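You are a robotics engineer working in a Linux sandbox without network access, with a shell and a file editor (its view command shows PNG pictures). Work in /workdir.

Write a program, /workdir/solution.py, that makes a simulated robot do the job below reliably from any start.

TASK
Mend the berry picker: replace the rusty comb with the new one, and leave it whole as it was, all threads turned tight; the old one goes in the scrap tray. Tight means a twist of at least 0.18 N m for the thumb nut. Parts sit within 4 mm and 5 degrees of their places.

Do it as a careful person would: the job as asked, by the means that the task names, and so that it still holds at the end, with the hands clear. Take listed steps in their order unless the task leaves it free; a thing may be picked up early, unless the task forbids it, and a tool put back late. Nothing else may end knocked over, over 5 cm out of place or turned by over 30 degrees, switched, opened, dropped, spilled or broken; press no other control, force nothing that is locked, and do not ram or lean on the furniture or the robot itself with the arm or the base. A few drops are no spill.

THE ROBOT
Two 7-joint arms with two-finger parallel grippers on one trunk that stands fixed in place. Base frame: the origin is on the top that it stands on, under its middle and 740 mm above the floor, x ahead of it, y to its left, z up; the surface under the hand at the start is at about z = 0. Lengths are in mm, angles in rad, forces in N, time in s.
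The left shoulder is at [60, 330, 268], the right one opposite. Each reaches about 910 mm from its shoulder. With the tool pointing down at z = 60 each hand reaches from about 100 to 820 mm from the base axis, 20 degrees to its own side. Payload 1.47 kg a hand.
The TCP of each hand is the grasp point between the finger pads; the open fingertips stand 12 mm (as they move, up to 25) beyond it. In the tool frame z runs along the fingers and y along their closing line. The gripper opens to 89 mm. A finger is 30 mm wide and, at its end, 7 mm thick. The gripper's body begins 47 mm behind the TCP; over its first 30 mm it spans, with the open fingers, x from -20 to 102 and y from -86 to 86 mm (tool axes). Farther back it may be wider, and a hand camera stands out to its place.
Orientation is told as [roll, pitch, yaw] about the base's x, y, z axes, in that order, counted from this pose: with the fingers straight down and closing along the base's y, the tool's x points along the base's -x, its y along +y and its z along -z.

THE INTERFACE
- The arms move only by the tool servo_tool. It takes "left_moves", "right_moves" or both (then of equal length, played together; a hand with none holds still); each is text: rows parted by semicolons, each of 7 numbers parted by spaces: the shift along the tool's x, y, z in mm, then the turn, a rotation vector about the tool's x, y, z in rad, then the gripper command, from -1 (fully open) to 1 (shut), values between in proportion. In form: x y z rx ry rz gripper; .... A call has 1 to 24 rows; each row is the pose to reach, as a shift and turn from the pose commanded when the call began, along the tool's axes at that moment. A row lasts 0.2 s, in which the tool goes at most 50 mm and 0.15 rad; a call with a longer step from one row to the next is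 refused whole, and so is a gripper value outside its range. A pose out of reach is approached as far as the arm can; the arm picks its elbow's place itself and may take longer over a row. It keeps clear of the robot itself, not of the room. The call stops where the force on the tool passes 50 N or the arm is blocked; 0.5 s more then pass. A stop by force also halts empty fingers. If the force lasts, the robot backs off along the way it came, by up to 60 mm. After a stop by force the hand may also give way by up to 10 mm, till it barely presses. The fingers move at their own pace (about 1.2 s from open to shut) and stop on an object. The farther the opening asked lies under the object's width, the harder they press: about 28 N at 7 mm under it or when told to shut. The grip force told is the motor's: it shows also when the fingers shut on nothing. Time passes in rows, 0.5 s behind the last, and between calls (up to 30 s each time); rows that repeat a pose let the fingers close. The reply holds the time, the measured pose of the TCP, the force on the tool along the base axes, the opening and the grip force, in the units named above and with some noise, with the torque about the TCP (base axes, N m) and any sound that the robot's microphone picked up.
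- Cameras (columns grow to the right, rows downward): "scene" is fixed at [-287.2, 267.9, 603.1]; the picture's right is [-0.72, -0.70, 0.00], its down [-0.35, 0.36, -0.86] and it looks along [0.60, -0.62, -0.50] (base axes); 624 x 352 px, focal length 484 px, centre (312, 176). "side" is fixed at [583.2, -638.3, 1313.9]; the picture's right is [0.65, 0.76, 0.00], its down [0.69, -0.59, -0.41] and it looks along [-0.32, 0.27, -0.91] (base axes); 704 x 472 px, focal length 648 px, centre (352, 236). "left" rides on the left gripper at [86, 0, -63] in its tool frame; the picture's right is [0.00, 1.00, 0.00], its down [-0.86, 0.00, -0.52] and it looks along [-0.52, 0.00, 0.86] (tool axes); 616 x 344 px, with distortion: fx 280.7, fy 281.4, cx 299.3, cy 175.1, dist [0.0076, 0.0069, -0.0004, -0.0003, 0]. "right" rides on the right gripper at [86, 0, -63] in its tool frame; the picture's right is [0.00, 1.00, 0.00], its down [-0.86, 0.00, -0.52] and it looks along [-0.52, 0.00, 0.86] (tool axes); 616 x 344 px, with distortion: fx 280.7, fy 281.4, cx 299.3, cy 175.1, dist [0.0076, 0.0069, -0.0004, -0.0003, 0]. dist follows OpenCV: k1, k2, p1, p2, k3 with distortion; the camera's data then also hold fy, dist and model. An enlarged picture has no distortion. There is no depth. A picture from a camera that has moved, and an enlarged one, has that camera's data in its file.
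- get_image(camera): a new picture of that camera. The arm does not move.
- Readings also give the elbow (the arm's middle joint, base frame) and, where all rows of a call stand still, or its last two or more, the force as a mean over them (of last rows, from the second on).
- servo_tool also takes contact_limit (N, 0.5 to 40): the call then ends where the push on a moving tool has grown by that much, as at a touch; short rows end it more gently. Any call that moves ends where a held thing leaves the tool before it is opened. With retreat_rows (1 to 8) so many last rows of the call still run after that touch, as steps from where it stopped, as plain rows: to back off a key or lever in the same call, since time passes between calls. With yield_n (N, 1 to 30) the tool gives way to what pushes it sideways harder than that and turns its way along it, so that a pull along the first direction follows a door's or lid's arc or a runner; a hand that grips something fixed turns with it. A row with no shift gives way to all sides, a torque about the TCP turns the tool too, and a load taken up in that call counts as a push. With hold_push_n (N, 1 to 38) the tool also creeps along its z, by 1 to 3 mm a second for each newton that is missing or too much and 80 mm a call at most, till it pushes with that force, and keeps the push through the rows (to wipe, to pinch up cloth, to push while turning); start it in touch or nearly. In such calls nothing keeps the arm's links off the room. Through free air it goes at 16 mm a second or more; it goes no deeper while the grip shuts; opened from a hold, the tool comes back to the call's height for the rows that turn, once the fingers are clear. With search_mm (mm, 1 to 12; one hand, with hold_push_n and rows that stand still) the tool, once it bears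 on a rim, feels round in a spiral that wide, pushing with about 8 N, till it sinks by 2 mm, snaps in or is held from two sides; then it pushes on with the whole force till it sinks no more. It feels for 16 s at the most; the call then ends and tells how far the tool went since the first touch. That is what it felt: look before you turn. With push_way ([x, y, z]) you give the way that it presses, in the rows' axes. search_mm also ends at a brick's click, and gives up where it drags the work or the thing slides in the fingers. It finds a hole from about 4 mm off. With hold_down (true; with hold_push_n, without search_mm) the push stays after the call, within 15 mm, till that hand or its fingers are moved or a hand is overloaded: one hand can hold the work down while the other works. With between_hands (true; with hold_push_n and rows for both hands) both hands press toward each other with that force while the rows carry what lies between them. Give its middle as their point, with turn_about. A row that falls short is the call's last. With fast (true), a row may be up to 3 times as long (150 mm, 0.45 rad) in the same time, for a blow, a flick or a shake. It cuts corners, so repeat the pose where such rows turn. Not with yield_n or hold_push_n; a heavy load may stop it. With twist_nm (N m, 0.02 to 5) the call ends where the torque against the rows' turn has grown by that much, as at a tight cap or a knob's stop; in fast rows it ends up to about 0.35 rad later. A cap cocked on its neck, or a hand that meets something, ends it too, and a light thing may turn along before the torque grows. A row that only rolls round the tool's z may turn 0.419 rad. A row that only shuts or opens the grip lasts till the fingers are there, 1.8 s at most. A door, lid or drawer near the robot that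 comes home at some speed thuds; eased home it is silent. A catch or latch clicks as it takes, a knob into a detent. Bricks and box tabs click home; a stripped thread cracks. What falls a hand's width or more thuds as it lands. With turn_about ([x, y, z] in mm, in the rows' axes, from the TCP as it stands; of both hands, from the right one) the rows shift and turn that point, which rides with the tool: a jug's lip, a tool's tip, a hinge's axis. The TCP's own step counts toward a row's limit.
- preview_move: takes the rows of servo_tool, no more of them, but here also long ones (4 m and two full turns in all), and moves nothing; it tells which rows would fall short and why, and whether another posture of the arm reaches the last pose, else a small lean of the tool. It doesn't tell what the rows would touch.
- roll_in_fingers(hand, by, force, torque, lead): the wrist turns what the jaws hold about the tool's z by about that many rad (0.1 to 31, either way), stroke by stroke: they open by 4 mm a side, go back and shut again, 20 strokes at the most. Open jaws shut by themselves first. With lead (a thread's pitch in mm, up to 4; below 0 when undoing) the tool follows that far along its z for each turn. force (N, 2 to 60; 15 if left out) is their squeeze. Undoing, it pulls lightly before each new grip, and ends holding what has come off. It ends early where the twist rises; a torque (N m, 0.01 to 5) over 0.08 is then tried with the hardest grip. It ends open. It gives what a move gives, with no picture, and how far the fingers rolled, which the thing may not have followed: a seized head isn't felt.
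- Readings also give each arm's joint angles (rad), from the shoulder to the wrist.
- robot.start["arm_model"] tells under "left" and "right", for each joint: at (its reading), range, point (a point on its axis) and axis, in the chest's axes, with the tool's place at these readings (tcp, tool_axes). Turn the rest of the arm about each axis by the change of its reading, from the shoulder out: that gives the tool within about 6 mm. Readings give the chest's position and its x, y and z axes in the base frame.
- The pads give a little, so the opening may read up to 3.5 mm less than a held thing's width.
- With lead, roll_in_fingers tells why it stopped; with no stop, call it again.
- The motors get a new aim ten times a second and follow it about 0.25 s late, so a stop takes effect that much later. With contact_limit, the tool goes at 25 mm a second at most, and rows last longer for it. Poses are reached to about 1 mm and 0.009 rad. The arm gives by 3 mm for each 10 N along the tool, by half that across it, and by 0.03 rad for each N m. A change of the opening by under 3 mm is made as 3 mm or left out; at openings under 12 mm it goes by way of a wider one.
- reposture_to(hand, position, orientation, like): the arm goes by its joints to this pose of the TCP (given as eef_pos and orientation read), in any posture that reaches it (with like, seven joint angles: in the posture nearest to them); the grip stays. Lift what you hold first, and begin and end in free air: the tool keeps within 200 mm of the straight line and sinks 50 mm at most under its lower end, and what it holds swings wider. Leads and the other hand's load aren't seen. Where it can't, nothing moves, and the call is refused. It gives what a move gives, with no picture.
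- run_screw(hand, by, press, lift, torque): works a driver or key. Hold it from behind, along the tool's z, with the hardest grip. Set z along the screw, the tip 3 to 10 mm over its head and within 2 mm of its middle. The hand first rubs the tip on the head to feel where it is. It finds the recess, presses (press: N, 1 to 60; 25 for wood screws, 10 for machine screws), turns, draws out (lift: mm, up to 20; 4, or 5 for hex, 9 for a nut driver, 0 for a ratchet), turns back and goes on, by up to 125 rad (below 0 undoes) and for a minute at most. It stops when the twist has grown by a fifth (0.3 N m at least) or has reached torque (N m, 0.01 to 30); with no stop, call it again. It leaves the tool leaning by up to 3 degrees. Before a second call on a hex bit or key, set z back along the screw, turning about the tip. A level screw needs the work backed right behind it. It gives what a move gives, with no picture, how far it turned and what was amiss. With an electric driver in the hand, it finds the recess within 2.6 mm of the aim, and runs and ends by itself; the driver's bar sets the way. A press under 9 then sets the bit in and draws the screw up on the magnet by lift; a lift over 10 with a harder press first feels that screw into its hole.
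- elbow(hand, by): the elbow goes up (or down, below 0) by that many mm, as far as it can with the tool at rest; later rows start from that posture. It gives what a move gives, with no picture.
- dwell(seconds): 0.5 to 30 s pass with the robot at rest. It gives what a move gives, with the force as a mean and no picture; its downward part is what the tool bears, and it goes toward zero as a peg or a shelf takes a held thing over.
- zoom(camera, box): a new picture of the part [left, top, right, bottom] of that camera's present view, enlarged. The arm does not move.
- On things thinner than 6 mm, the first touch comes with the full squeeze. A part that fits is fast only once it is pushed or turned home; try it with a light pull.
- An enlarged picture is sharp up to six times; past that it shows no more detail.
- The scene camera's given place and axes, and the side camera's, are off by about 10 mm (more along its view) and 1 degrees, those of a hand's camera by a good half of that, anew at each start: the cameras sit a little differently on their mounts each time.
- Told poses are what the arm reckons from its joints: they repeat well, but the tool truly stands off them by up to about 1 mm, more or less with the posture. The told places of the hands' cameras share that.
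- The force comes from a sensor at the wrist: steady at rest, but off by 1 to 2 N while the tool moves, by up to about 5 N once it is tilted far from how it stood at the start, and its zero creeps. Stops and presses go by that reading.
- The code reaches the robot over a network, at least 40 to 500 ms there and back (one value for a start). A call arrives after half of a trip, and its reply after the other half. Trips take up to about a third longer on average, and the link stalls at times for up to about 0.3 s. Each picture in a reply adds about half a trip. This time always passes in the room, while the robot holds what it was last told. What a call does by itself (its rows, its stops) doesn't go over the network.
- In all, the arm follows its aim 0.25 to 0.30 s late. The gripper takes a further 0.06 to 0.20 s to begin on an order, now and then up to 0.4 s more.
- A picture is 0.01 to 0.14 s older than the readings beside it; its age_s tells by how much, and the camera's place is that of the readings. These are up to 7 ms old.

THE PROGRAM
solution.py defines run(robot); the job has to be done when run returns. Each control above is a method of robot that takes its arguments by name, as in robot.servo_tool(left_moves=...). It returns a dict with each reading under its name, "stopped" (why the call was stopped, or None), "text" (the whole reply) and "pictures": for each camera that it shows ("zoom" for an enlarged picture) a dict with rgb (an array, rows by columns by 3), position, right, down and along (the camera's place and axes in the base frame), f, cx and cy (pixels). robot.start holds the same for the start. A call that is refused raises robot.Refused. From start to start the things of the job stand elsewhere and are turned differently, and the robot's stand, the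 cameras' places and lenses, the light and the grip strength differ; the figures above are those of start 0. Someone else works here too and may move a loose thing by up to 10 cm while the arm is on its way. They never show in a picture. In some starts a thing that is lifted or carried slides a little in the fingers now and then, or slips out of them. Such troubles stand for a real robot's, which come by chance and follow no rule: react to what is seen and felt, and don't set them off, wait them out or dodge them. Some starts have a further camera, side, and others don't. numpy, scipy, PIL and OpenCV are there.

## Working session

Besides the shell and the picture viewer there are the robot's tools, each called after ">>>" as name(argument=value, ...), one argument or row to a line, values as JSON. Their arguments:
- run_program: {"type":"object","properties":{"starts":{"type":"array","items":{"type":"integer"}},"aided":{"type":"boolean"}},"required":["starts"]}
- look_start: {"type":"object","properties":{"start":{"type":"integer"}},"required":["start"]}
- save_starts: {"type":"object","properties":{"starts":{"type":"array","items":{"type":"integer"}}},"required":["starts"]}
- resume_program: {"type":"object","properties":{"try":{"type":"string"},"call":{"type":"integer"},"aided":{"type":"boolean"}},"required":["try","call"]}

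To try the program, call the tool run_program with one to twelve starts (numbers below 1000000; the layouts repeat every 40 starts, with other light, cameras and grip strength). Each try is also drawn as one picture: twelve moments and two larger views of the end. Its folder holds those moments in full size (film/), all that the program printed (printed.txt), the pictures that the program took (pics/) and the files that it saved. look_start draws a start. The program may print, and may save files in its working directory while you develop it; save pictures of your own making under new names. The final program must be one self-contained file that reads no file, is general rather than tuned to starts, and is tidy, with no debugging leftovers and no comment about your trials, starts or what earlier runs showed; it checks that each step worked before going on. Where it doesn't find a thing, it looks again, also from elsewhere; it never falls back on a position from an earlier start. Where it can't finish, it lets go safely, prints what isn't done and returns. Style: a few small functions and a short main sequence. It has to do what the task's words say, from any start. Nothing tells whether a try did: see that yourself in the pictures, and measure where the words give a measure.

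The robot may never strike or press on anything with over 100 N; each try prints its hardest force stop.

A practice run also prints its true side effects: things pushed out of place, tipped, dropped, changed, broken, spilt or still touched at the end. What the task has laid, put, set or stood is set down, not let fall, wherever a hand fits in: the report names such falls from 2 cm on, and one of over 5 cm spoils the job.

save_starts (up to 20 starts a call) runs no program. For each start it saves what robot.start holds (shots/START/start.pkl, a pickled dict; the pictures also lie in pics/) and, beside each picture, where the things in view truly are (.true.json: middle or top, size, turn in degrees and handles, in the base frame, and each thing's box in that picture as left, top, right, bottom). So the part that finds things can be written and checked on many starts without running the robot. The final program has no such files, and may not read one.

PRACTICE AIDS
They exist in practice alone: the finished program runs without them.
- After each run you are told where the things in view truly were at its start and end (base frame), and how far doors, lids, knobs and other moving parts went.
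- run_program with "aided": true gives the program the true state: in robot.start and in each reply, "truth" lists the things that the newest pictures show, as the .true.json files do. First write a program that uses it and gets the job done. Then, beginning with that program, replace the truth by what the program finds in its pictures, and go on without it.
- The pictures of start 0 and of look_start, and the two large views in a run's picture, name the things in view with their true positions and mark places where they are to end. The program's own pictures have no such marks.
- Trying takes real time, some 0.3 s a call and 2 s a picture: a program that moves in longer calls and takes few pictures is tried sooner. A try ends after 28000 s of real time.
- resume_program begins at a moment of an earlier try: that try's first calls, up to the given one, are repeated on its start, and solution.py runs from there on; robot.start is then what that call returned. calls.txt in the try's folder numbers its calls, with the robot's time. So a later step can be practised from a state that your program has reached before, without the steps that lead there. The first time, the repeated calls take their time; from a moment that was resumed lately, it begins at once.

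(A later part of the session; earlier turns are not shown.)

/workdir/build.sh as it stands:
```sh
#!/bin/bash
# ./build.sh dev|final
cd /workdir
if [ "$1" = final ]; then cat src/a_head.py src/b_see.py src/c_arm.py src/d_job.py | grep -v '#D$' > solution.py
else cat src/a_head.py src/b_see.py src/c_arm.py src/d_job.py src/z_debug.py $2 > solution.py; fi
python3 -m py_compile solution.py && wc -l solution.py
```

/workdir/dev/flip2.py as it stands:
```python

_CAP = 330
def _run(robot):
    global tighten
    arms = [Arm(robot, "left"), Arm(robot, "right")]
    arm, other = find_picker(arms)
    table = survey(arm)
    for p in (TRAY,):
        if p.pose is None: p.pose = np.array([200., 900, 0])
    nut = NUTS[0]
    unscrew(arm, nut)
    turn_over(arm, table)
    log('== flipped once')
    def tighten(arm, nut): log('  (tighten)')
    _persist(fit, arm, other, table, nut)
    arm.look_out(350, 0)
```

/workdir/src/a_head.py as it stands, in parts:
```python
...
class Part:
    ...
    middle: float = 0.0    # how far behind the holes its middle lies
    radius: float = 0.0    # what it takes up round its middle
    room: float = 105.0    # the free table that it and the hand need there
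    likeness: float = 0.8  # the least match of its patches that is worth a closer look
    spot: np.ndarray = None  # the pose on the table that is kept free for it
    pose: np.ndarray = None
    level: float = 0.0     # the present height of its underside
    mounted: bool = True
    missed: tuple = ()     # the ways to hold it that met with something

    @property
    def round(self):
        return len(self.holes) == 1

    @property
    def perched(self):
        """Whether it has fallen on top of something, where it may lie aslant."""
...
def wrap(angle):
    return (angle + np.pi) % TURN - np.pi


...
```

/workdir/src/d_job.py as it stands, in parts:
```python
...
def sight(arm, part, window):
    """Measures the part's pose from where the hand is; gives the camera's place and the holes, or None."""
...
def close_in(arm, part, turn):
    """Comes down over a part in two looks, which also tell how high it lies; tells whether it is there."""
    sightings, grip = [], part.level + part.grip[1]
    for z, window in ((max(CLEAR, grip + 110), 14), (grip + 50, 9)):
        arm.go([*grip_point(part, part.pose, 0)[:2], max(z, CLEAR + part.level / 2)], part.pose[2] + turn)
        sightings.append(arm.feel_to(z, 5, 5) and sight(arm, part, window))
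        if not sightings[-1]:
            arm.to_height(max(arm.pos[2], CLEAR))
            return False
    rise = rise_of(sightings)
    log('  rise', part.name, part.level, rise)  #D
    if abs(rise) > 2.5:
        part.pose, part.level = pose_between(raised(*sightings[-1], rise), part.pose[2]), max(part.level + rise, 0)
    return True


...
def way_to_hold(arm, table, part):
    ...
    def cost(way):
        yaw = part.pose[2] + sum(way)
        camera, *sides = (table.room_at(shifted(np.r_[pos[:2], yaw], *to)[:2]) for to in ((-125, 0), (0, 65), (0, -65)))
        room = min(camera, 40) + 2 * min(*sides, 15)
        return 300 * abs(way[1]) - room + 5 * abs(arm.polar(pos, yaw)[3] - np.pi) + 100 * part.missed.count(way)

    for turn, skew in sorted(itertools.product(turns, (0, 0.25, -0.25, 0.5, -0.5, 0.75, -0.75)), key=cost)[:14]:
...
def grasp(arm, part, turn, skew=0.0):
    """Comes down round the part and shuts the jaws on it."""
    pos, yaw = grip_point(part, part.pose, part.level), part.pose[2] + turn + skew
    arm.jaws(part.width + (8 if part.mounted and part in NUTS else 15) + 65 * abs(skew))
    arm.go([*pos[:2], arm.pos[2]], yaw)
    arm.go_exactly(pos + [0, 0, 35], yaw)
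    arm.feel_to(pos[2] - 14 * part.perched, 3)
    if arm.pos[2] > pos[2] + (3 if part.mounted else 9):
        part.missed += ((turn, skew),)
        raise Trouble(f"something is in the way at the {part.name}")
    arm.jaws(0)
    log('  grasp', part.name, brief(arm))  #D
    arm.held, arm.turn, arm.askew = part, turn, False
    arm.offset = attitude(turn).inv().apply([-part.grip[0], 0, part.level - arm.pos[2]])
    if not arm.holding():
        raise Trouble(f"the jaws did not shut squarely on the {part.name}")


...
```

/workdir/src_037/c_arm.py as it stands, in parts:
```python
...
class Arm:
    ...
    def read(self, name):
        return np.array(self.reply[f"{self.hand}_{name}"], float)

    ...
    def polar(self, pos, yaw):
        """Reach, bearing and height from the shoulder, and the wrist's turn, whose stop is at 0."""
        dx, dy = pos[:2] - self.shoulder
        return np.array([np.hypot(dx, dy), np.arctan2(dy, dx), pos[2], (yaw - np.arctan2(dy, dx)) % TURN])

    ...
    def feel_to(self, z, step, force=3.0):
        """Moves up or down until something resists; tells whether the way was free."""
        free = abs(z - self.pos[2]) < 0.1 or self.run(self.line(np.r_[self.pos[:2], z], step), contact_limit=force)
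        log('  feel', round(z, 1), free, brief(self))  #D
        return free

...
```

View /workdir/dev/m.png

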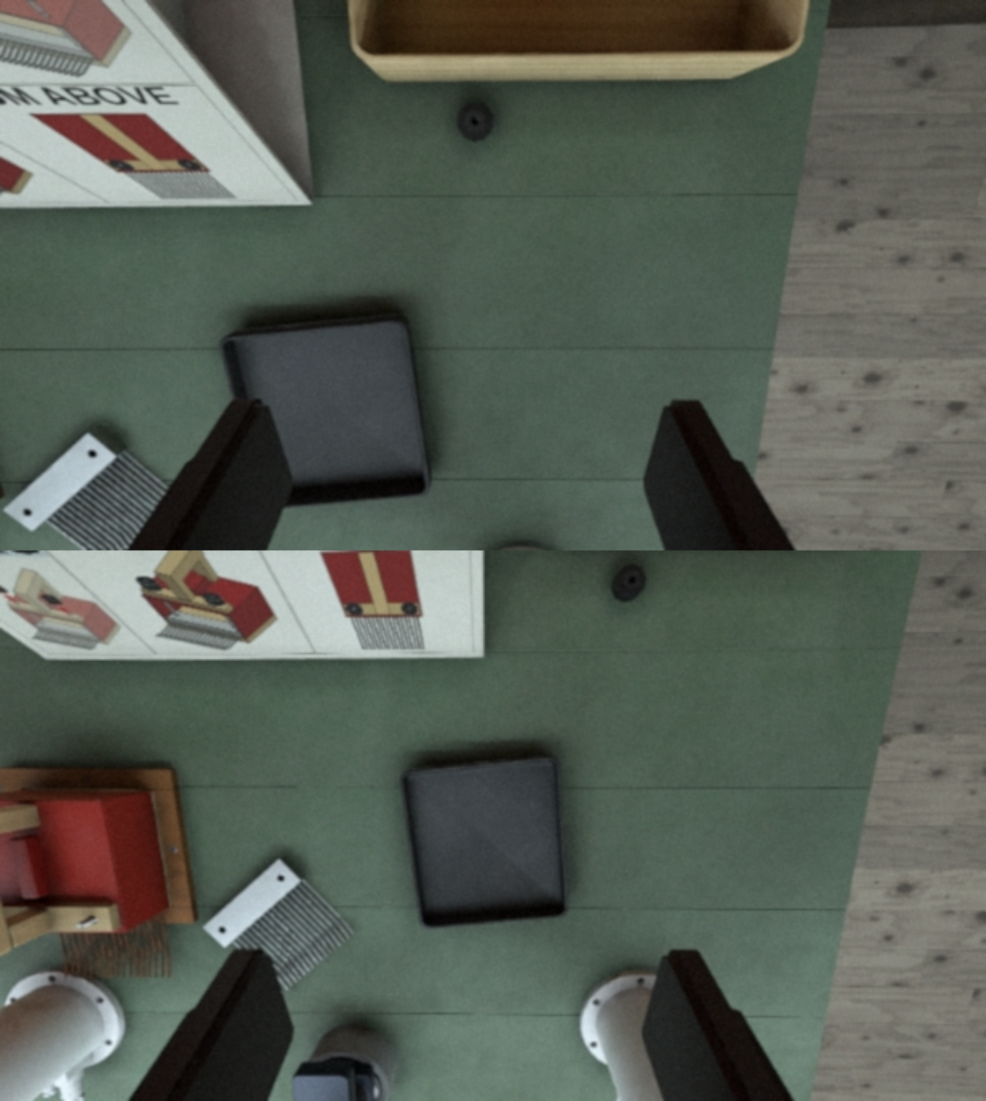

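```bash
cd /workdir && python3 - <<'E'
def sub(f,a,b):
    s=open(f).read(); assert s.count(a)==1,(f,a,s.count(a)); open(f,'w').write(s.replace(a,b))
sub('src/a_head.py',"# the ways to hold it that met with something","# the yaws at which the hand met with something on its way down to it")
sub('src/d_job.py','''        sightings.append(arm.feel_to(z, 5, 5) and sight(arm, part, window))
''','''        free = arm.feel_to(z, 5, 5)
        if sightings and not free:
            part.missed += (arm.yaw,)
        sightings.append(free and sight(arm, part, window))
''')
sub('src/d_job.py','''        return 300 * abs(way[1]) - room + 5 * abs(arm.polar(pos, yaw)[3] - np.pi) + 100 * part.missed.count(way)
''','''        misses = sum(abs(wrap(yaw - missed)) < (0.7 if part.round else 0.12) for missed in part.missed)
        return 300 * abs(way[1]) - room + 5 * abs(arm.polar(pos, yaw)[3] - np.pi) + 100 * misses
''')
sub('src/d_job.py',"        part.missed += ((turn, skew),)\n","        part.missed += (yaw,)\n")
E
sed -i 's/^    def tighten.*//; s/^    _persist(fit.*//; s/_CAP = 330/_CAP = 170/' dev/flip2.py; cat dev/flip2.py; ./build.sh dev dev/flip2.py
```

```text
_CAP = 170
def _run(robot):
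    global tighten
    arms = [Arm(robot, "left"), Arm(robot, "right")]
    arm, other = find_picker(arms)
    table = survey(arm)
    for p in (TRAY,):
        if p.pose is None: p.pose = np.array([200., 900, 0])
    nut = NUTS[0]
    unscrew(arm, nut)
    turn_over(arm, table)
    log('== flipped once')


    arm.look_out(350, 0)
1249 solution.py
```

>>> run_program(
  starts=[80,82],
  aided=true,
)

```text
start 80: the program ran to its end; ended at 327 s after 139 calls; force stops 0; side effects: none; picture: runs/039_start80/film.png
truly, at the start (base frame, mm): new comb middle [307.0, -287.0, 7.0], turned -89.0 degrees; picker hood middle [215.0, -100.0, 51.0], turned -90.0 degrees; picker handle middle [217.0, -100.0, 106.0], turned -90.0 degrees; thumb nut middle [170.0, -54.0, 92.0], turned -90.0 degrees; thumb nut middle [170.0, -146.0, 92.0], turned -90.0 degrees; rusty comb middle [128.0, -100.0, 19.0], turned -90.0 degrees; scrap tray top [222.0, -539.0, 4.0], turned -76.0 degrees; picker leaflet middle [541.0, -199.0, 133.0], turned -86.0 degrees; picker sole middle [215.0, -100.0, 49.0], turned -90.0 degrees; scrap tray middle [222.0, -539.0, 11.0], turned -76.0 degrees; berry punnet middle [570.0, 200.0, 35.0], turned -90.0 degrees; berry punnet middle [570.0, -700.0, 35.0], turned -90.0 degrees
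truly, at the end (base frame, mm): new comb middle [307.0, -287.0, 7.0], turned -89.0 degrees; picker hood middle [214.0, -100.0, 51.0], turned -90.0 degrees; picker handle middle [216.0, -100.0, 106.0], turned -90.0 degrees; thumb nut middle [169.0, -54.0, 92.0], turned -90.0 degrees; thumb nut middle [358.0, 112.0, 9.0], turned -23.0 degrees; rusty comb middle [128.0, -100.0, 19.0], turned -90.0 degrees; scrap tray top [222.0, -539.0, 4.0], turned -76.0 degrees; picker sole middle [214.0, -100.0, 49.0], turned -90.0 degrees; picker leaflet middle [541.0, -199.0, 133.0], turned -86.0 degrees

start 82: the program ran to its end; ended at 310 s after 141 calls; force stops 0; side effects: none; picture: runs/039_start82/film.png
truly, at the start (base frame, mm): new comb middle [314.0, -296.0, 7.0], turned 117.0 degrees; picker hood middle [215.0, -100.0, 51.0], turned -90.0 degrees; picker handle middle [217.0, -100.0, 106.0], turned -90.0 degrees; thumb nut middle [170.0, -54.0, 92.0], turned -90.0 degrees; thumb nut middle [170.0, -146.0, 92.0], turned -90.0 degrees; rusty comb middle [128.0, -100.0, 19.0], turned -90.0 degrees; scrap tray top [263.0, -524.0, 4.0], turned -71.0 degrees; scrap tray middle [263.0, -524.0, 11.0], turned -71.0 degrees; picker sole middle [215.0, -100.0, 49.0], turned -90.0 degrees; picker leaflet middle [548.0, -174.0, 133.0], turned -93.0 degrees; berry punnet middle [570.0, -700.0, 35.0], turned -90.0 degrees
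truly, at the end (base frame, mm): new comb middle [314.0, -296.0, 7.0], turned 117.0 degrees; picker hood middle [214.0, -100.0, 51.0], turned -90.0 degrees; picker handle middle [216.0, -100.0, 106.0], turned -90.0 degrees; thumb nut middle [170.0, -54.0, 92.0], turned -90.0 degrees; thumb nut middle [377.0, 106.0, 9.0], turned -21.0 degrees; rusty comb middle [128.0, -100.0, 19.0], turned -90.0 degrees; scrap tray top [263.0, -524.0, 4.0], turned -71.0 degrees; picker sole middle [214.0, -100.0, 49.0], turned -90.0 degrees; picker leaflet middle [548.0, -174.0, 133.0], turned -93.0 degrees
```

```bash
cd /workdir; for s in 80 82; do echo == $s; grep "lane\|tip\|TROUBLE\|flipped\|stop\|TRUE thumb" runs/039_start$s/log.txt | awk '$1>84' | cut -c1-150 | grep -v "TRUE thumb nut (1[67]" | tail -32; done
```

```text
== 80
  85  232.1      TRUE thumb nut (357.0, 117.0, 74.0) 25.0 1
  86  235.7      TRUE thumb nut (357.0, 117.0, 18.0) 25.0 1
  87  239.1      TRUE thumb nut (358.0, 116.0, 9.0) 25.0 1
  87  239.1   stop left [357.1, 116.9, 28.2] [-0.002, 0.007, 1.574] F[0.5, -0.1, 1.0] T[0.02, 0.07, 0.0] w27.2 g27.8 stopped in row 14 (left hand): th
  88  240.2      TRUE thumb nut (357.0, 117.0, 9.0) 25.0 1
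  89  241.8      TRUE thumb nut (357.0, 117.0, 9.0) 25.0 0
 106  270.0      TRUE thumb nut (357.0, 117.0, 9.0) 24.0 0
 106  270.0   tip [356.6, 130.2, 26.9] [0.012, 1.047, 1.576] F[0.7, -1.6, 1.6] T[0.3, 0.07, -0.12] w26.9 g28.5 
 107  271.1      TRUE thumb nut (356.0, 117.0, 39.0) 24.0 0
 108  274.3      TRUE thumb nut (357.0, 115.0, 38.0) 0.0 90
 109  275.5      TRUE thumb nut (356.0, 115.0, 37.0) 0.0 90
 112  281.8      TRUE thumb nut (357.0, 115.0, 15.0) 0.0 90
 112  281.8   stop left [356.2, 96.7, 29.4] [0.0, -0.52, 1.574] F[0.6, 0.2, -0.1] T[-0.01, 0.08, 0.04] w26.9 g28.3 stopped in row 17 (left hand): the 
 113  282.9      TRUE thumb nut (357.0, 115.0, 16.0) 0.0 90
 114  284.7      TRUE thumb nut (357.0, 115.0, 13.0) -1.0 90
 114  284.7   tip [356.2, 96.7, 29.4] [0.0, -0.52, 1.566] F[0.4, 0.2, -0.4] T[0.0, 0.07, 0.03] w47.9 g0.1 
 123  301.0      TRUE thumb nut (356.0, 115.0, 14.0) -1.0 90
 123  301.0   tip [355.8, 129.8, 26.8] [-0.001, 1.052, 1.567] F[0.9, -1.5, 1.4] T[0.31, 0.07, -0.12] w26.9 g27.6 
 124  302.2      TRUE thumb nut (356.0, 114.0, 44.0) -1.0 90
 125  305.3      TRUE thumb nut (357.0, 110.0, 36.0) -21.0 179
 126  306.5      TRUE thumb nut (356.0, 110.0, 36.0) -21.0 179
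 127  307.5      TRUE thumb nut (357.0, 111.0, 36.0) -21.0 179
 129  309.6      TRUE thumb nut (356.0, 110.0, 35.0) -21.0 179
 131  314.8      TRUE thumb nut (357.0, 109.0, 14.0) -21.0 179
 131  314.8   stop left [356.2, 96.7, 29.5] [0.0, -0.522, 1.571] F[0.3, 0.7, 0.2] T[-0.03, 0.09, 0.03] w26.9 g27.6 stopped in row 17 (left hand): the 
 133  317.6      TRUE thumb nut (358.0, 112.0, 9.0) -23.0 180
 133  317.6   tip [356.1, 97.1, 29.5] [0.005, -0.531, 1.569] F[0.4, 0.6, -0.5] T[-0.03, 0.06, 0.04] w47.9 g0.0 
 135  320.2 == flipped once
== 82
  85  216.7      TRUE thumb nut (376.0, 113.0, 169.0) 41.0 0
  89  224.5      TRUE thumb nut (376.0, 113.0, 74.0) 41.0 0
  90  227.9      TRUE thumb nut (377.0, 113.0, 18.0) 41.0 0
  91  231.0      TRUE thumb nut (377.0, 112.0, 9.0) 41.0 0
  91  231.0   stop left [377.1, 112.8, 28.8] [-0.002, 0.002, 1.573] F[0.2, 0.1, 0.5] T[-0.03, 0.0, 0.01] w28.8 g28.2 stopped in row 12 (left hand): th
 106  255.5      TRUE thumb nut (376.0, 112.0, 9.0) 41.0 0
 106  255.5   tip [375.8, 127.0, 26.9] [0.0, 1.044, 1.572] F[-2.0, 0.3, -0.5] T[-0.08, -0.16, 0.32] w28.8 g27.6 
 107  256.5      TRUE thumb nut (375.0, 112.0, 38.0) 41.0 0
 108  259.6      TRUE thumb nut (376.0, 111.0, 37.0) 0.0 90
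 109  260.6      TRUE thumb nut (375.0, 112.0, 37.0) 0.0 90
 110  261.4      TRUE thumb nut (377.0, 112.0, 36.0) 0.0 90
 111  262.5      TRUE thumb nut (377.0, 112.0, 35.0) 0.0 90
 113  264.4      TRUE thumb nut (375.0, 112.0, 36.0) 0.0 90
 114  268.5      TRUE thumb nut (375.0, 112.0, 15.0) 0.0 90
 114  268.5   stop left [375.3, 93.5, 29.3] [-0.005, -0.529, 1.577] F[0.2, -0.3, 1.1] T[0.0, 0.04, -0.01] w28.8 g28.2 stopped in row 18 (left hand): t
 116  271.1      TRUE thumb nut (380.0, 111.0, 13.0) 0.0 90
 116  271.1   tip [375.3, 93.5, 29.3] [-0.005, -0.529, 1.577] F[0.0, -0.5, 0.6] T[0.02, 0.01, -0.02] w48.0 g0.1 
 125  286.0      TRUE thumb nut (377.0, 111.0, 14.0) 0.0 90
 125  286.0   tip [376.6, 127.4, 26.4] [-0.009, 1.052, 1.566] F[-1.7, 0.4, -1.3] T[-0.17, -0.14, 0.28] w27.2 g28.2 
 126  287.0      TRUE thumb nut (376.0, 111.0, 44.0) 0.0 90
 127  290.0      TRUE thumb nut (377.0, 106.0, 36.0) -24.0 180
 128  291.1      TRUE thumb nut (376.0, 106.0, 36.0) -24.0 180
 129  292.0      TRUE thumb nut (376.0, 106.0, 34.0) -24.0 179
 130  293.1      TRUE thumb nut (376.0, 106.0, 34.0) -24.0 180
 131  293.9      TRUE thumb nut (377.0, 107.0, 35.0) -24.0 180
 133  299.1      TRUE thumb nut (377.0, 106.0, 13.0) -24.0 180
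 133  299.1   stop left [376.9, 93.6, 29.5] [0.004, -0.524, 1.569] F[0.1, 0.0, 1.1] T[-0.02, 0.03, 0.0] w26.8 g27.9 stopped in row 18 (left hand): the
 135  301.6      TRUE thumb nut (377.0, 106.0, 9.0) -21.0 180
 135  301.6   tip [376.9, 93.6, 29.4] [0.004, -0.524, 1.569] F[0.3, -0.1, 0.4] T[-0.02, 0.04, -0.01] w48.0 g0.1 
 137  304.0 == flipped once
```

```bash
cd /workdir && ./build.sh final && grep -n "log(\|keep(\|#D\|brief" solution.py; awk 'length>130{print FILENAME": "FNR": "length}' solution.py; python3 -m pyflakes solution.py 2>/dev/null; python3 - <<'E'
import ast,collections,re
s=open('/workdir/solution.py').read()
t=ast.parse(s)
names=[n.name for n in ast.walk(t) if isinstance(n,(ast.FunctionDef,ast.ClassDef))]+[x.id for n in t.body if isinstance(n,ast.Assign) for x in n.targets if isinstance(x,ast.Name)]
print([n for n in names if len(re.findall(r'\b'+n+r'\b',s))<2])
E
cp -r src src_040
```

```text
1117 solution.py
155:    r, g, b = np.log(cv2.GaussianBlur(view.picture["rgb"].astype(np.float32), (0, 0), 0.8) + 10).transpose(2, 0, 1)
171:    grey, small = np.log(view.picture["rgb"].mean(2, dtype=np.float32) + 10), (size, size)
[]
```

>>> run_program(
  starts=[212,213,214,215,216,217,218,219,220,221,222,223],
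)

```text
start 212: the program ran to its end; ended at 1268 s after 655 calls; force stops 0; side effects: none; picture: runs/040_start212/film.png
truly, at the start (base frame, mm): new comb middle [172.0, 83.0, 7.0], turned 106.0 degrees; picker hood middle [265.0, 250.0, 51.0], turned -90.0 degrees; picker handle middle [267.0, 250.0, 106.0], turned -90.0 degrees; thumb nut middle [220.0, 296.0, 92.0], turned -90.0 degrees; thumb nut middle [220.0, 204.0, 92.0], turned -90.0 degrees; rusty comb middle [178.0, 250.0, 19.0], turned -90.0 degrees; scrap tray top [266.0, -190.0, 4.0], turned -114.0 degrees; picker leaflet middle [562.0, 154.0, 133.0], turned -100.0 degrees; berry punnet middle [620.0, 550.0, 35.0], turned -90.0 degrees; picker sole middle [265.0, 250.0, 49.0], turned -90.0 degrees
truly, at the end (base frame, mm): new comb middle [179.0, 249.0, 19.0], turned -89.0 degrees; picker hood middle [264.0, 250.0, 51.0], turned -89.0 degrees; picker handle middle [267.0, 250.0, 106.0], turned -89.0 degrees; thumb nut middle [220.0, 296.0, 92.0], turned 111.0 degrees; thumb nut middle [221.0, 204.0, 92.0], turned -115.0 degrees; rusty comb middle [278.0, -195.0, 11.0], turned 67.0 degrees; scrap tray top [266.0, -190.0, 4.0], turned -114.0 degrees; picker sole middle [265.0, 250.0, 49.0], turned -89.0 degrees; picker leaflet middle [562.0, 154.0, 133.0], turned -100.0 degrees
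The picker is mended.

start 213: the program ran to its end; ended at 1537 s after 669 calls; force stops 0; side effects: none; picture: runs/040_start213/film.png
truly, at the start (base frame, mm): new comb middle [307.0, 81.0, 7.0], turned -33.0 degrees; picker hood middle [265.0, 250.0, 51.0], turned -90.0 degrees; picker handle middle [267.0, 250.0, 106.0], turned -90.0 degrees; thumb nut middle [220.0, 296.0, 92.0], turned -90.0 degrees; thumb nut middle [220.0, 204.0, 92.0], turned -90.0 degrees; rusty comb middle [178.0, 250.0, 19.0], turned -90.0 degrees; scrap tray top [228.0, -137.0, 4.0], turned -98.0 degrees; picker leaflet middle [557.0, 112.0, 133.0], turned -99.0 degrees; berry punnet middle [620.0, 550.0, 35.0], turned -90.0 degrees; picker sole middle [265.0, 250.0, 49.0], turned -90.0 degrees; scrap tray middle [228.0, -137.0, 11.0], turned -98.0 degrees
truly, at the end (base frame, mm): new comb middle [178.0, 250.0, 19.0], turned -90.0 degrees; picker hood middle [264.0, 251.0, 51.0], turned -90.0 degrees; picker handle middle [266.0, 250.0, 106.0], turned -90.0 degrees; thumb nut middle [219.0, 296.0, 92.0], turned 132.0 degrees; thumb nut middle [220.0, 204.0, 92.0], turned -168.0 degrees; rusty comb middle [236.0, -138.0, 11.0], turned 82.0 degrees; scrap tray top [228.0, -137.0, 4.0], turned -98.0 degrees; picker sole middle [265.0, 251.0, 49.0], turned -90.0 degrees; picker leaflet middle [557.0, 112.0, 133.0], turned -99.0 degrees
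The picker is mended.

start 214: the program ran to its end; ended at 1220 s after 575 calls; force stops 0; side effects: none; picture: runs/040_start214/film.png
truly, at the start (base frame, mm): new comb middle [257.0, -315.0, 7.0], turned 107.0 degrees; picker hood middle [215.0, -100.0, 51.0], turned -90.0 degrees; picker handle middle [217.0, -100.0, 106.0], turned -90.0 degrees; thumb nut middle [170.0, -54.0, 92.0], turned -90.0 degrees; thumb nut middle [170.0, -146.0, 92.0], turned -90.0 degrees; rusty comb middle [128.0, -100.0, 19.0], turned -90.0 degrees; scrap tray top [236.0, -523.0, 4.0], turned -71.0 degrees; picker leaflet middle [536.0, -194.0, 133.0], turned -93.0 degrees; scrap tray middle [236.0, -523.0, 11.0], turned -71.0 degrees; berry punnet middle [570.0, -700.0, 35.0], turned -90.0 degrees; berry punnet middle [570.0, 200.0, 35.0], turned -90.0 degrees; picker sole middle [215.0, -100.0, 49.0], turned -90.0 degrees
truly, at the end (base frame, mm): new comb middle [128.0, -102.0, 19.0], turned -89.0 degrees; picker hood middle [215.0, -101.0, 51.0], turned -89.0 degrees; picker handle middle [217.0, -100.0, 106.0], turned -89.0 degrees; thumb nut middle [169.0, -55.0, 92.0], turned -138.0 degrees; thumb nut middle [171.0, -147.0, 92.0], turned 163.0 degrees; rusty comb middle [233.0, -521.0, 11.0], turned -68.0 degrees; scrap tray top [236.0, -523.0, 4.0], turned -71.0 degrees; picker sole middle [215.0, -100.0, 49.0], turned -89.0 degrees; picker leaflet middle [536.0, -194.0, 133.0], turned -93.0 degrees
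The picker is mended.

start 215: the program ran to its end; ended at 1381 s after 583 calls; force stops 0; side effects: none; picture: runs/040_start215/film.png
truly, at the start (base frame, mm): new comb middle [294.0, -286.0, 7.0], turned -100.0 degrees; picker hood middle [215.0, -100.0, 51.0], turned -90.0 degrees; picker handle middle [217.0, -100.0, 106.0], turned -90.0 degrees; thumb nut middle [170.0, -54.0, 92.0], turned -90.0 degrees; thumb nut middle [170.0, -146.0, 92.0], turned -90.0 degrees; rusty comb middle [128.0, -100.0, 19.0], turned -90.0 degrees; scrap tray top [299.0, -480.0, 4.0], turned -112.0 degrees; scrap tray middle [299.0, -480.0, 11.0], turned -112.0 degrees; picker leaflet middle [534.0, -265.0, 133.0], turned -87.0 degrees; berry punnet middle [570.0, 200.0, 35.0], turned -90.0 degrees; berry punnet middle [570.0, -700.0, 35.0], turned -90.0 degrees; picker sole middle [215.0, -100.0, 49.0], turned -90.0 degrees
truly, at the end (base frame, mm): new comb middle [128.0, -101.0, 19.0], turned -89.0 degrees; picker hood middle [215.0, -100.0, 51.0], turned -89.0 degrees; picker handle middle [217.0, -100.0, 106.0], turned -89.0 degrees; thumb nut middle [169.0, -54.0, 92.0], turned -162.0 degrees; thumb nut middle [170.0, -146.0, 92.0], turned 72.0 degrees; rusty comb middle [295.0, -481.0, 11.0], turned -113.0 degrees; scrap tray top [299.0, -480.0, 4.0], turned -112.0 degrees; picker sole middle [215.0, -100.0, 49.0], turned -89.0 degrees
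The picker is mended.

start 216: the program ran to its end; ended at 1194 s after 564 calls; force stops 0; side effects: none; picture: runs/040_start216/film.png
truly, at the start (base frame, mm): new comb middle [198.0, -284.0, 7.0], turned -71.0 degrees; picker hood middle [215.0, -100.0, 51.0], turned -90.0 degrees; picker handle middle [217.0, -100.0, 106.0], turned -90.0 degrees; thumb nut middle [170.0, -54.0, 92.0], turned -90.0 degrees; thumb nut middle [170.0, -146.0, 92.0], turned -90.0 degrees; rusty comb middle [128.0, -100.0, 19.0], turned -90.0 degrees; scrap tray top [148.0, -520.0, 4.0], turned -85.0 degrees; picker leaflet middle [500.0, -221.0, 133.0], turned -71.0 degrees; picker sole middle [215.0, -100.0, 49.0], turned -90.0 degrees; berry punnet middle [570.0, 200.0, 35.0], turned -90.0 degrees; scrap tray middle [148.0, -520.0, 11.0], turned -85.0 degrees; berry punnet middle [570.0, -700.0, 35.0], turned -90.0 degrees
truly, at the end (base frame, mm): new comb middle [129.0, -100.0, 19.0], turned -89.0 degrees; picker hood middle [216.0, -99.0, 51.0], turned -89.0 degrees; picker handle middle [217.0, -99.0, 106.0], turned -89.0 degrees; thumb nut middle [170.0, -54.0, 92.0], turned 126.0 degrees; thumb nut middle [171.0, -146.0, 92.0], turned 174.0 degrees; rusty comb middle [138.0, -520.0, 11.0], turned -83.0 degrees; scrap tray top [148.0, -520.0, 4.0], turned -85.0 degrees; picker sole middle [215.0, -100.0, 49.0], turned -89.0 degrees; picker leaflet middle [500.0, -221.0, 133.0], turned -71.0 degrees
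The picker is mended.

start 217: the program ran to its end; ended at 1440 s after 742 calls; force stops 0; side effects: bp sole was pushed out of place; picture: runs/040_start217/film.png
truly, at the start (base frame, mm): new comb middle [195.0, -277.0, 7.0], turned -20.0 degrees; picker hood middle [215.0, -100.0, 51.0], turned -90.0 degrees; picker handle middle [217.0, -100.0, 106.0], turned -90.0 degrees; thumb nut middle [170.0, -54.0, 92.0], turned -90.0 degrees; thumb nut middle [170.0, -146.0, 92.0], turned -90.0 degrees; rusty comb middle [128.0, -100.0, 19.0], turned -90.0 degrees; scrap tray top [152.0, -534.0, 4.0], turned -59.0 degrees; scrap tray middle [152.0, -534.0, 11.0], turned -59.0 degrees; picker leaflet middle [512.0, -239.0, 133.0], turned -93.0 degrees; berry punnet middle [570.0, -700.0, 35.0], turned -90.0 degrees; berry punnet middle [570.0, 200.0, 35.0], turned -90.0 degrees; picker sole middle [215.0, -100.0, 49.0], turned -90.0 degrees
truly, at the end (base frame, mm): new comb middle [12.0, -108.0, 7.0], turned -80.0 degrees; picker hood middle [192.0, 94.0, 39.0], turned -75.0 degrees; picker handle middle [377.0, 55.0, 32.0], turned -55.0 degrees; thumb nut middle [366.0, 178.0, 9.0], turned 40.0 degrees; thumb nut middle [304.0, 157.0, 9.0], turned 26.0 degrees; rusty comb middle [147.0, -529.0, 11.0], turned -150.0 degrees; scrap tray top [152.0, -534.0, 4.0], turned -59.0 degrees; picker sole middle [148.0, -63.0, 59.0], turned -92.0 degrees
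Stopped: the jaws did not shut squarely on the new comb. Not done: fit (new comb), fit (hood), fit (handle), fit (thumb nut), fit (thumb nut)

start 218: the program ran to its end; ended at 1381 s after 582 calls; force stops 0; side effects: none; picture: runs/040_start218/film.png
truly, at the start (base frame, mm): new comb middle [256.0, -269.0, 7.0], turned 119.0 degrees; picker hood middle [215.0, -100.0, 51.0], turned -90.0 degrees; picker handle middle [217.0, -100.0, 106.0], turned -90.0 degrees; thumb nut middle [170.0, -54.0, 92.0], turned -90.0 degrees; thumb nut middle [170.0, -146.0, 92.0], turned -90.0 degrees; rusty comb middle [128.0, -100.0, 19.0], turned -90.0 degrees; scrap tray top [218.0, -512.0, 4.0], turned -67.0 degrees; picker leaflet middle [545.0, -309.0, 133.0], turned -90.0 degrees; scrap tray middle [218.0, -512.0, 11.0], turned -67.0 degrees; picker sole middle [215.0, -100.0, 49.0], turned -90.0 degrees; berry punnet middle [570.0, -700.0, 35.0], turned -90.0 degrees
truly, at the end (base frame, mm): new comb middle [128.0, -101.0, 19.0], turned -89.0 degrees; picker hood middle [216.0, -99.0, 51.0], turned -89.0 degrees; picker handle middle [218.0, -99.0, 106.0], turned -89.0 degrees; thumb nut middle [169.0, -55.0, 92.0], turned -112.0 degrees; thumb nut middle [171.0, -147.0, 92.0], turned 172.0 degrees; rusty comb middle [218.0, -511.0, 11.0], turned -68.0 degrees; scrap tray top [218.0, -512.0, 4.0], turned -67.0 degrees; picker sole middle [215.0, -100.0, 49.0], turned -89.0 degrees
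The picker is mended.

start 219: the program ran to its end; ended at 1243 s after 571 calls; force stops 0; side effects: none; picture: runs/040_start219/film.png
truly, at the start (base frame, mm): new comb middle [237.0, -278.0, 7.0], turned 33.0 degrees; picker hood middle [215.0, -100.0, 51.0], turned -90.0 degrees; picker handle middle [217.0, -100.0, 106.0], turned -90.0 degrees; thumb nut middle [170.0, -54.0, 92.0], turned -90.0 degrees; thumb nut middle [170.0, -146.0, 92.0], turned -90.0 degrees; rusty comb middle [128.0, -100.0, 19.0], turned -90.0 degrees; scrap tray top [176.0, -534.0, 4.0], turned -122.0 degrees; scrap tray middle [176.0, -534.0, 11.0], turned -122.0 degrees; picker leaflet middle [543.0, -286.0, 133.0], turned -86.0 degrees; picker sole middle [215.0, -100.0, 49.0], turned -90.0 degrees
truly, at the end (base frame, mm): new comb middle [129.0, -102.0, 19.0], turned -89.0 degrees; picker hood middle [216.0, -100.0, 51.0], turned -90.0 degrees; picker handle middle [218.0, -99.0, 106.0], turned -90.0 degrees; thumb nut middle [170.0, -54.0, 92.0], turned 165.0 degrees; thumb nut middle [171.0, -146.0, 92.0], turned -104.0 degrees; rusty comb middle [172.0, -534.0, 11.0], turned -120.0 degrees; scrap tray top [176.0, -534.0, 4.0], turned -122.0 degrees; picker sole middle [215.0, -100.0, 49.0], turned -90.0 degrees
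The picker is mended.

start 220: the program ran to its end; ended at 1819 s after 941 calls; force stops 0; side effects: none; picture: runs/040_start220/film.png
truly, at the start (base frame, mm): new comb middle [182.0, 90.0, 7.0], turned -160.0 degrees; picker hood middle [265.0, 250.0, 51.0], turned -90.0 degrees; picker handle middle [267.0, 250.0, 106.0], turned -90.0 degrees; thumb nut middle [220.0, 296.0, 92.0], turned -90.0 degrees; thumb nut middle [220.0, 204.0, 92.0], turned -90.0 degrees; rusty comb middle [178.0, 250.0, 19.0], turned -90.0 degrees; scrap tray top [275.0, -145.0, 4.0], turned -117.0 degrees; picker leaflet middle [588.0, 101.0, 133.0], turned -94.0 degrees; berry punnet middle [620.0, 550.0, 35.0], turned -90.0 degrees; picker sole middle [265.0, 250.0, 49.0], turned -90.0 degrees; scrap tray middle [275.0, -145.0, 11.0], turned -117.0 degrees
truly, at the end (base frame, mm): new comb middle [182.0, 90.0, 7.0], turned -160.0 degrees; picker hood middle [261.0, 250.0, 56.0], turned 93.0 degrees; picker handle middle [444.0, -221.0, 32.0], turned -149.0 degrees; thumb nut middle [328.0, -361.0, 9.0], turned -23.0 degrees; thumb nut middle [386.0, -332.0, 9.0], turned -127.0 degrees; rusty comb middle [345.0, 252.0, 17.0], turned 91.0 degrees; scrap tray top [275.0, -145.0, 4.0], turned -117.0 degrees; picker sole middle [261.0, 250.0, 54.0], turned 91.0 degrees; picker leaflet middle [588.0, 101.0, 133.0], turned -94.0 degrees
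Stopped: the hood did not come off the studs. Not done: remove (hood), scrap (rusty comb), fit (new comb), fit (hood), fit (handle), fit (thumb nut), fit (thumb nut), turn_round (picker)

start 221: the program ran to its end; ended at 1322 s after 646 calls; force stops 0; side effects: none; picture: runs/040_start221/film.png
truly, at the start (base frame, mm): new comb middle [130.0, 91.0, 7.0], turned 73.0 degrees; picker hood middle [265.0, 250.0, 51.0], turned -90.0 degrees; picker handle middle [267.0, 250.0, 106.0], turned -90.0 degrees; thumb nut middle [220.0, 296.0, 92.0], turned -90.0 degrees; thumb nut middle [220.0, 204.0, 92.0], turned -90.0 degrees; rusty comb middle [178.0, 250.0, 19.0], turned -90.0 degrees; scrap tray top [354.0, -180.0, 4.0], turned -93.0 degrees; berry punnet middle [620.0, 550.0, 35.0], turned -90.0 degrees; picker sole middle [265.0, 250.0, 49.0], turned -90.0 degrees; picker leaflet middle [553.0, 171.0, 133.0], turned -89.0 degrees; scrap tray middle [354.0, -180.0, 11.0], turned -93.0 degrees
truly, at the end (base frame, mm): new comb middle [178.0, 249.0, 19.0], turned -89.0 degrees; picker hood middle [264.0, 250.0, 51.0], turned -89.0 degrees; picker handle middle [267.0, 249.0, 106.0], turned -90.0 degrees; thumb nut middle [219.0, 296.0, 92.0], turned 125.0 degrees; thumb nut middle [220.0, 204.0, 92.0], turned 72.0 degrees; rusty comb middle [364.0, -183.0, 11.0], turned 90.0 degrees; scrap tray top [354.0, -180.0, 4.0], turned -93.0 degrees; picker sole middle [265.0, 250.0, 49.0], turned -89.0 degrees; picker leaflet middle [553.0, 171.0, 133.0], turned -89.0 degrees
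The picker is mended.

start 222: the program ran to its end; ended at 1286 s after 656 calls; force stops 0; side effects: none; picture: runs/040_start222/film.png
truly, at the start (base frame, mm): new comb middle [135.0, 76.0, 7.0], turned 95.0 degrees; picker hood middle [265.0, 250.0, 51.0], turned -90.0 degrees; picker handle middle [267.0, 250.0, 106.0], turned -90.0 degrees; thumb nut middle [220.0, 296.0, 92.0], turned -90.0 degrees; thumb nut middle [220.0, 204.0, 92.0], turned -90.0 degrees; rusty comb middle [178.0, 250.0, 19.0], turned -90.0 degrees; scrap tray top [197.0, -170.0, 4.0], turned -86.0 degrees; picker leaflet middle [536.0, 78.0, 133.0], turned -109.0 degrees; berry punnet middle [620.0, 550.0, 35.0], turned -90.0 degrees; picker sole middle [265.0, 250.0, 49.0], turned -90.0 degrees
truly, at the end (base frame, mm): new comb middle [177.0, 251.0, 19.0], turned -89.0 degrees; picker hood middle [264.0, 250.0, 51.0], turned -90.0 degrees; picker handle middle [266.0, 251.0, 106.0], turned -91.0 degrees; thumb nut middle [219.0, 297.0, 92.0], turned -158.0 degrees; thumb nut middle [219.0, 205.0, 92.0], turned -94.0 degrees; rusty comb middle [199.0, -176.0, 11.0], turned 7.0 degrees; scrap tray top [197.0, -170.0, 4.0], turned -86.0 degrees; picker sole middle [264.0, 251.0, 49.0], turned -90.0 degrees; picker leaflet middle [536.0, 78.0, 133.0], turned -109.0 degrees
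The picker is mended.

start 223: the program ran to its end; ended at 1442 s after 701 calls; force stops 0; side effects: none; picture: runs/040_start223/film.png
truly, at the start (base frame, mm): new comb middle [174.0, 69.0, 7.0], turned -49.0 degrees; picker hood middle [265.0, 250.0, 51.0], turned -90.0 degrees; picker handle middle [267.0, 250.0, 106.0], turned -90.0 degrees; thumb nut middle [220.0, 296.0, 92.0], turned -90.0 degrees; thumb nut middle [220.0, 204.0, 92.0], turned -90.0 degrees; rusty comb middle [178.0, 250.0, 19.0], turned -90.0 degrees; scrap tray top [272.0, -157.0, 4.0], turned -84.0 degrees; picker leaflet middle [551.0, 58.0, 133.0], turned -89.0 degrees; berry punnet middle [620.0, 550.0, 35.0], turned -90.0 degrees; picker sole middle [265.0, 250.0, 49.0], turned -90.0 degrees; scrap tray middle [272.0, -157.0, 11.0], turned -84.0 degrees
truly, at the end (base frame, mm): new comb middle [179.0, 252.0, 19.0], turned -91.0 degrees; picker hood middle [264.0, 250.0, 51.0], turned -91.0 degrees; picker handle middle [267.0, 251.0, 106.0], turned -91.0 degrees; thumb nut middle [221.0, 297.0, 92.0], turned -172.0 degrees; thumb nut middle [220.0, 205.0, 92.0], turned -144.0 degrees; rusty comb middle [283.0, -155.0, 11.0], turned 98.0 degrees; scrap tray top [272.0, -157.0, 4.0], turned -84.0 degrees; picker sole middle [265.0, 250.0, 49.0], turned -90.0 degrees; picker leaflet middle [551.0, 58.0, 133.0], turned -89.0 degrees
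The picker is mended.
```

View /workdir/runs/040_start217/film.png

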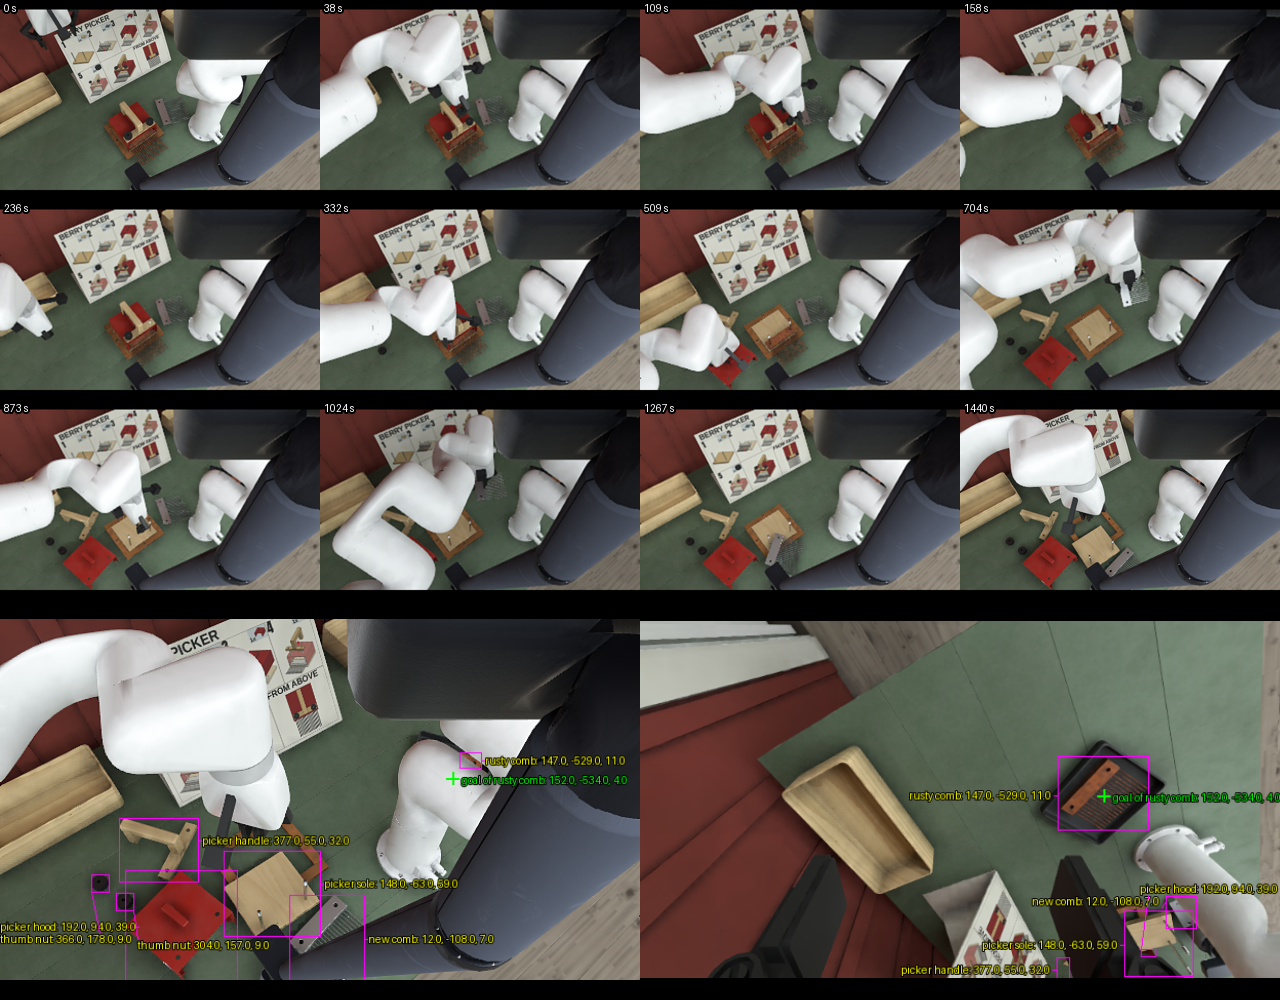

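View /workdir/runs/040_start220/film.png

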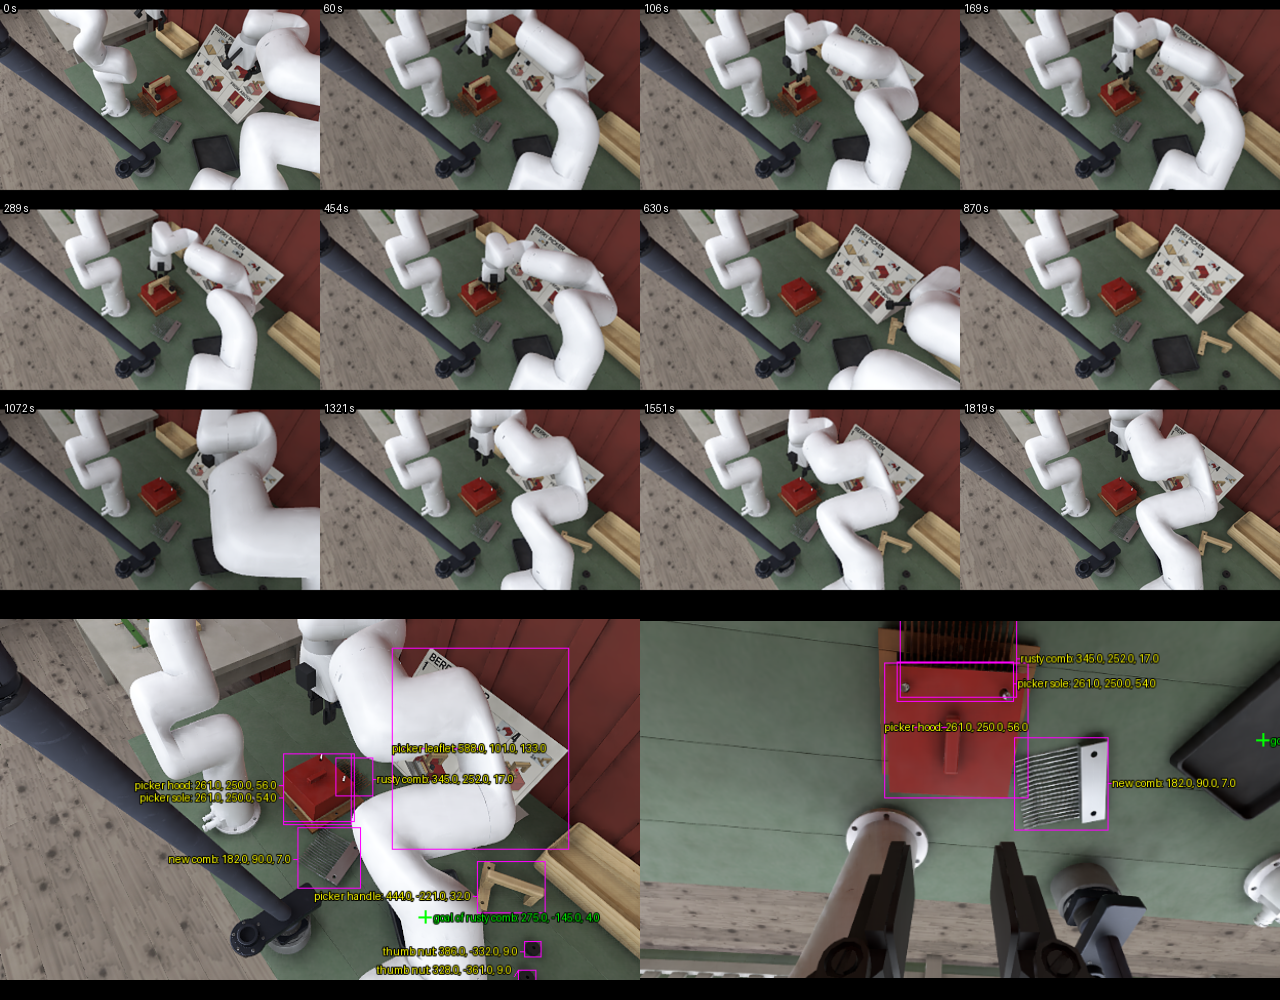

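```bash
cd /workdir; head -c 1500 runs/040_start220/calls.txt; echo; for s in 212 213 214 215 216 217 218 219 220 221 222 223; do echo $s $(grep -c "left the tool" runs/040_start$s/calls.txt) $(grep -c thud runs/040_start$s/calls.txt); done; cat sh.sh; cat dev/picmap.py
```

```text
1 1.8 s servo_tool
2 3.5 s servo_tool
3 7.5 s reposture_to
4 9.3 s servo_tool
5 13.5 s reposture_to
6 14.6 s servo_tool
7 17.6 s servo_tool
8 19.0 s dwell
9 19.4 s get_image
10 23.9 s servo_tool
11 25.2 s dwell
12 25.6 s zoom
13 26.1 s zoom
14 27.7 s servo_tool
15 29.1 s dwell
16 29.5 s zoom
17 30.0 s zoom
18 33.4 s servo_tool
19 34.7 s dwell
20 35.1 s zoom
21 35.6 s zoom
22 37.0 s servo_tool
23 38.4 s dwell
24 38.7 s zoom
25 39.2 s zoom
26 42.7 s servo_tool
27 44.1 s dwell
28 44.4 s zoom
29 44.9 s zoom
30 46.5 s servo_tool
31 47.9 s dwell
32 48.2 s zoom
33 48.8 s zoom
34 59.8 s servo_tool
35 65.3 s servo_tool
36 66.7 s dwell
37 67.0 s get_image
38 68.2 s servo_tool
39 70.7 s servo_tool
40 72.0 s dwell
41 72.4 s get_image
42 73.6 s servo_tool
43 75.8 s servo_tool
44 77.2 s dwell
45 77.5 s get_image
46 94.5 s preview_move
47 96.5 s servo_tool
48 100.2 s servo_tool
49 101.6 s dwell
50 101.9 s zoom
51 102.4 s zoom
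52 104.0 s servo_tool
53 105.4 s dwell
54 105.7 s zoom
55 106.2 s zoom
56 107.9 s servo_tool
57 108.9 s servo_tool
58 110.0 s servo_tool
59 111.3 s dwell
60 112.4 s servo_tool
61 113.7 s dwell
62 114.8 s servo_tool
63 116.2 s dwell
64 119.5 s servo_tool
65 121.3 s servo_tool
66 122.4 s servo_tool
67 123.7 s dwell
68 125.1 s dwell
69 125.5 s zoom
70 126.0 s zoom
71 127.2 s servo_tool
72 128.4 s servo_tool
73 129.6 s servo_tool
74 135.2 s servo_tool
75 136.8 s servo_tool
76 139.8 s servo_tool
77 141.1 s dwell
78 142.3 s servo_tool
79 145.6 s servo_tool
80 146.9 s dwell
8
212 0 0
213 0 0
214 0 0
215 0 0
216 0 0
217 0 0
218 0 0
219 0 0
220 0 0
221 0 0
222 0 0
223 0 0
#!/bin/bash
# sh.sh run from to [width]
awk -v a=$2 -v b=$3 '$1>=a && $1<=b' /workdir/runs/$1/log.txt | grep -v -E ' spin | exact |TRUE (scrap|berry)' | sed -E 's/stopped in row/STOP/; s/the force on the tool changed by as much as was asked; the commanded pose now lies.*//; s/, / /g; s/ +/ /g; s/np.float64//; s/array//; s/ T\[[^]]*\]//; s/(right|left) hand out of reach approached as far as the arm can://' | cut -c1-${4:-200}
import glob,os,json
def picmap(run):
    calls=[l.split() for l in open(f'/workdir/runs/{run}/calls.txt')]
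    pc=[c for c in calls if c[3] in('zoom','get_image')]
    fs=sorted(glob.glob(f'/workdir/runs/{run}/pics/*.json'),key=lambda f:int(os.path.basename(f).split('_')[0]))
    fs=[f for f in fs if not f.endswith('.true.json')]
    return {int(c[0]):f[:-5] for c,f in zip(pc[::-1],fs[::-1])}
```

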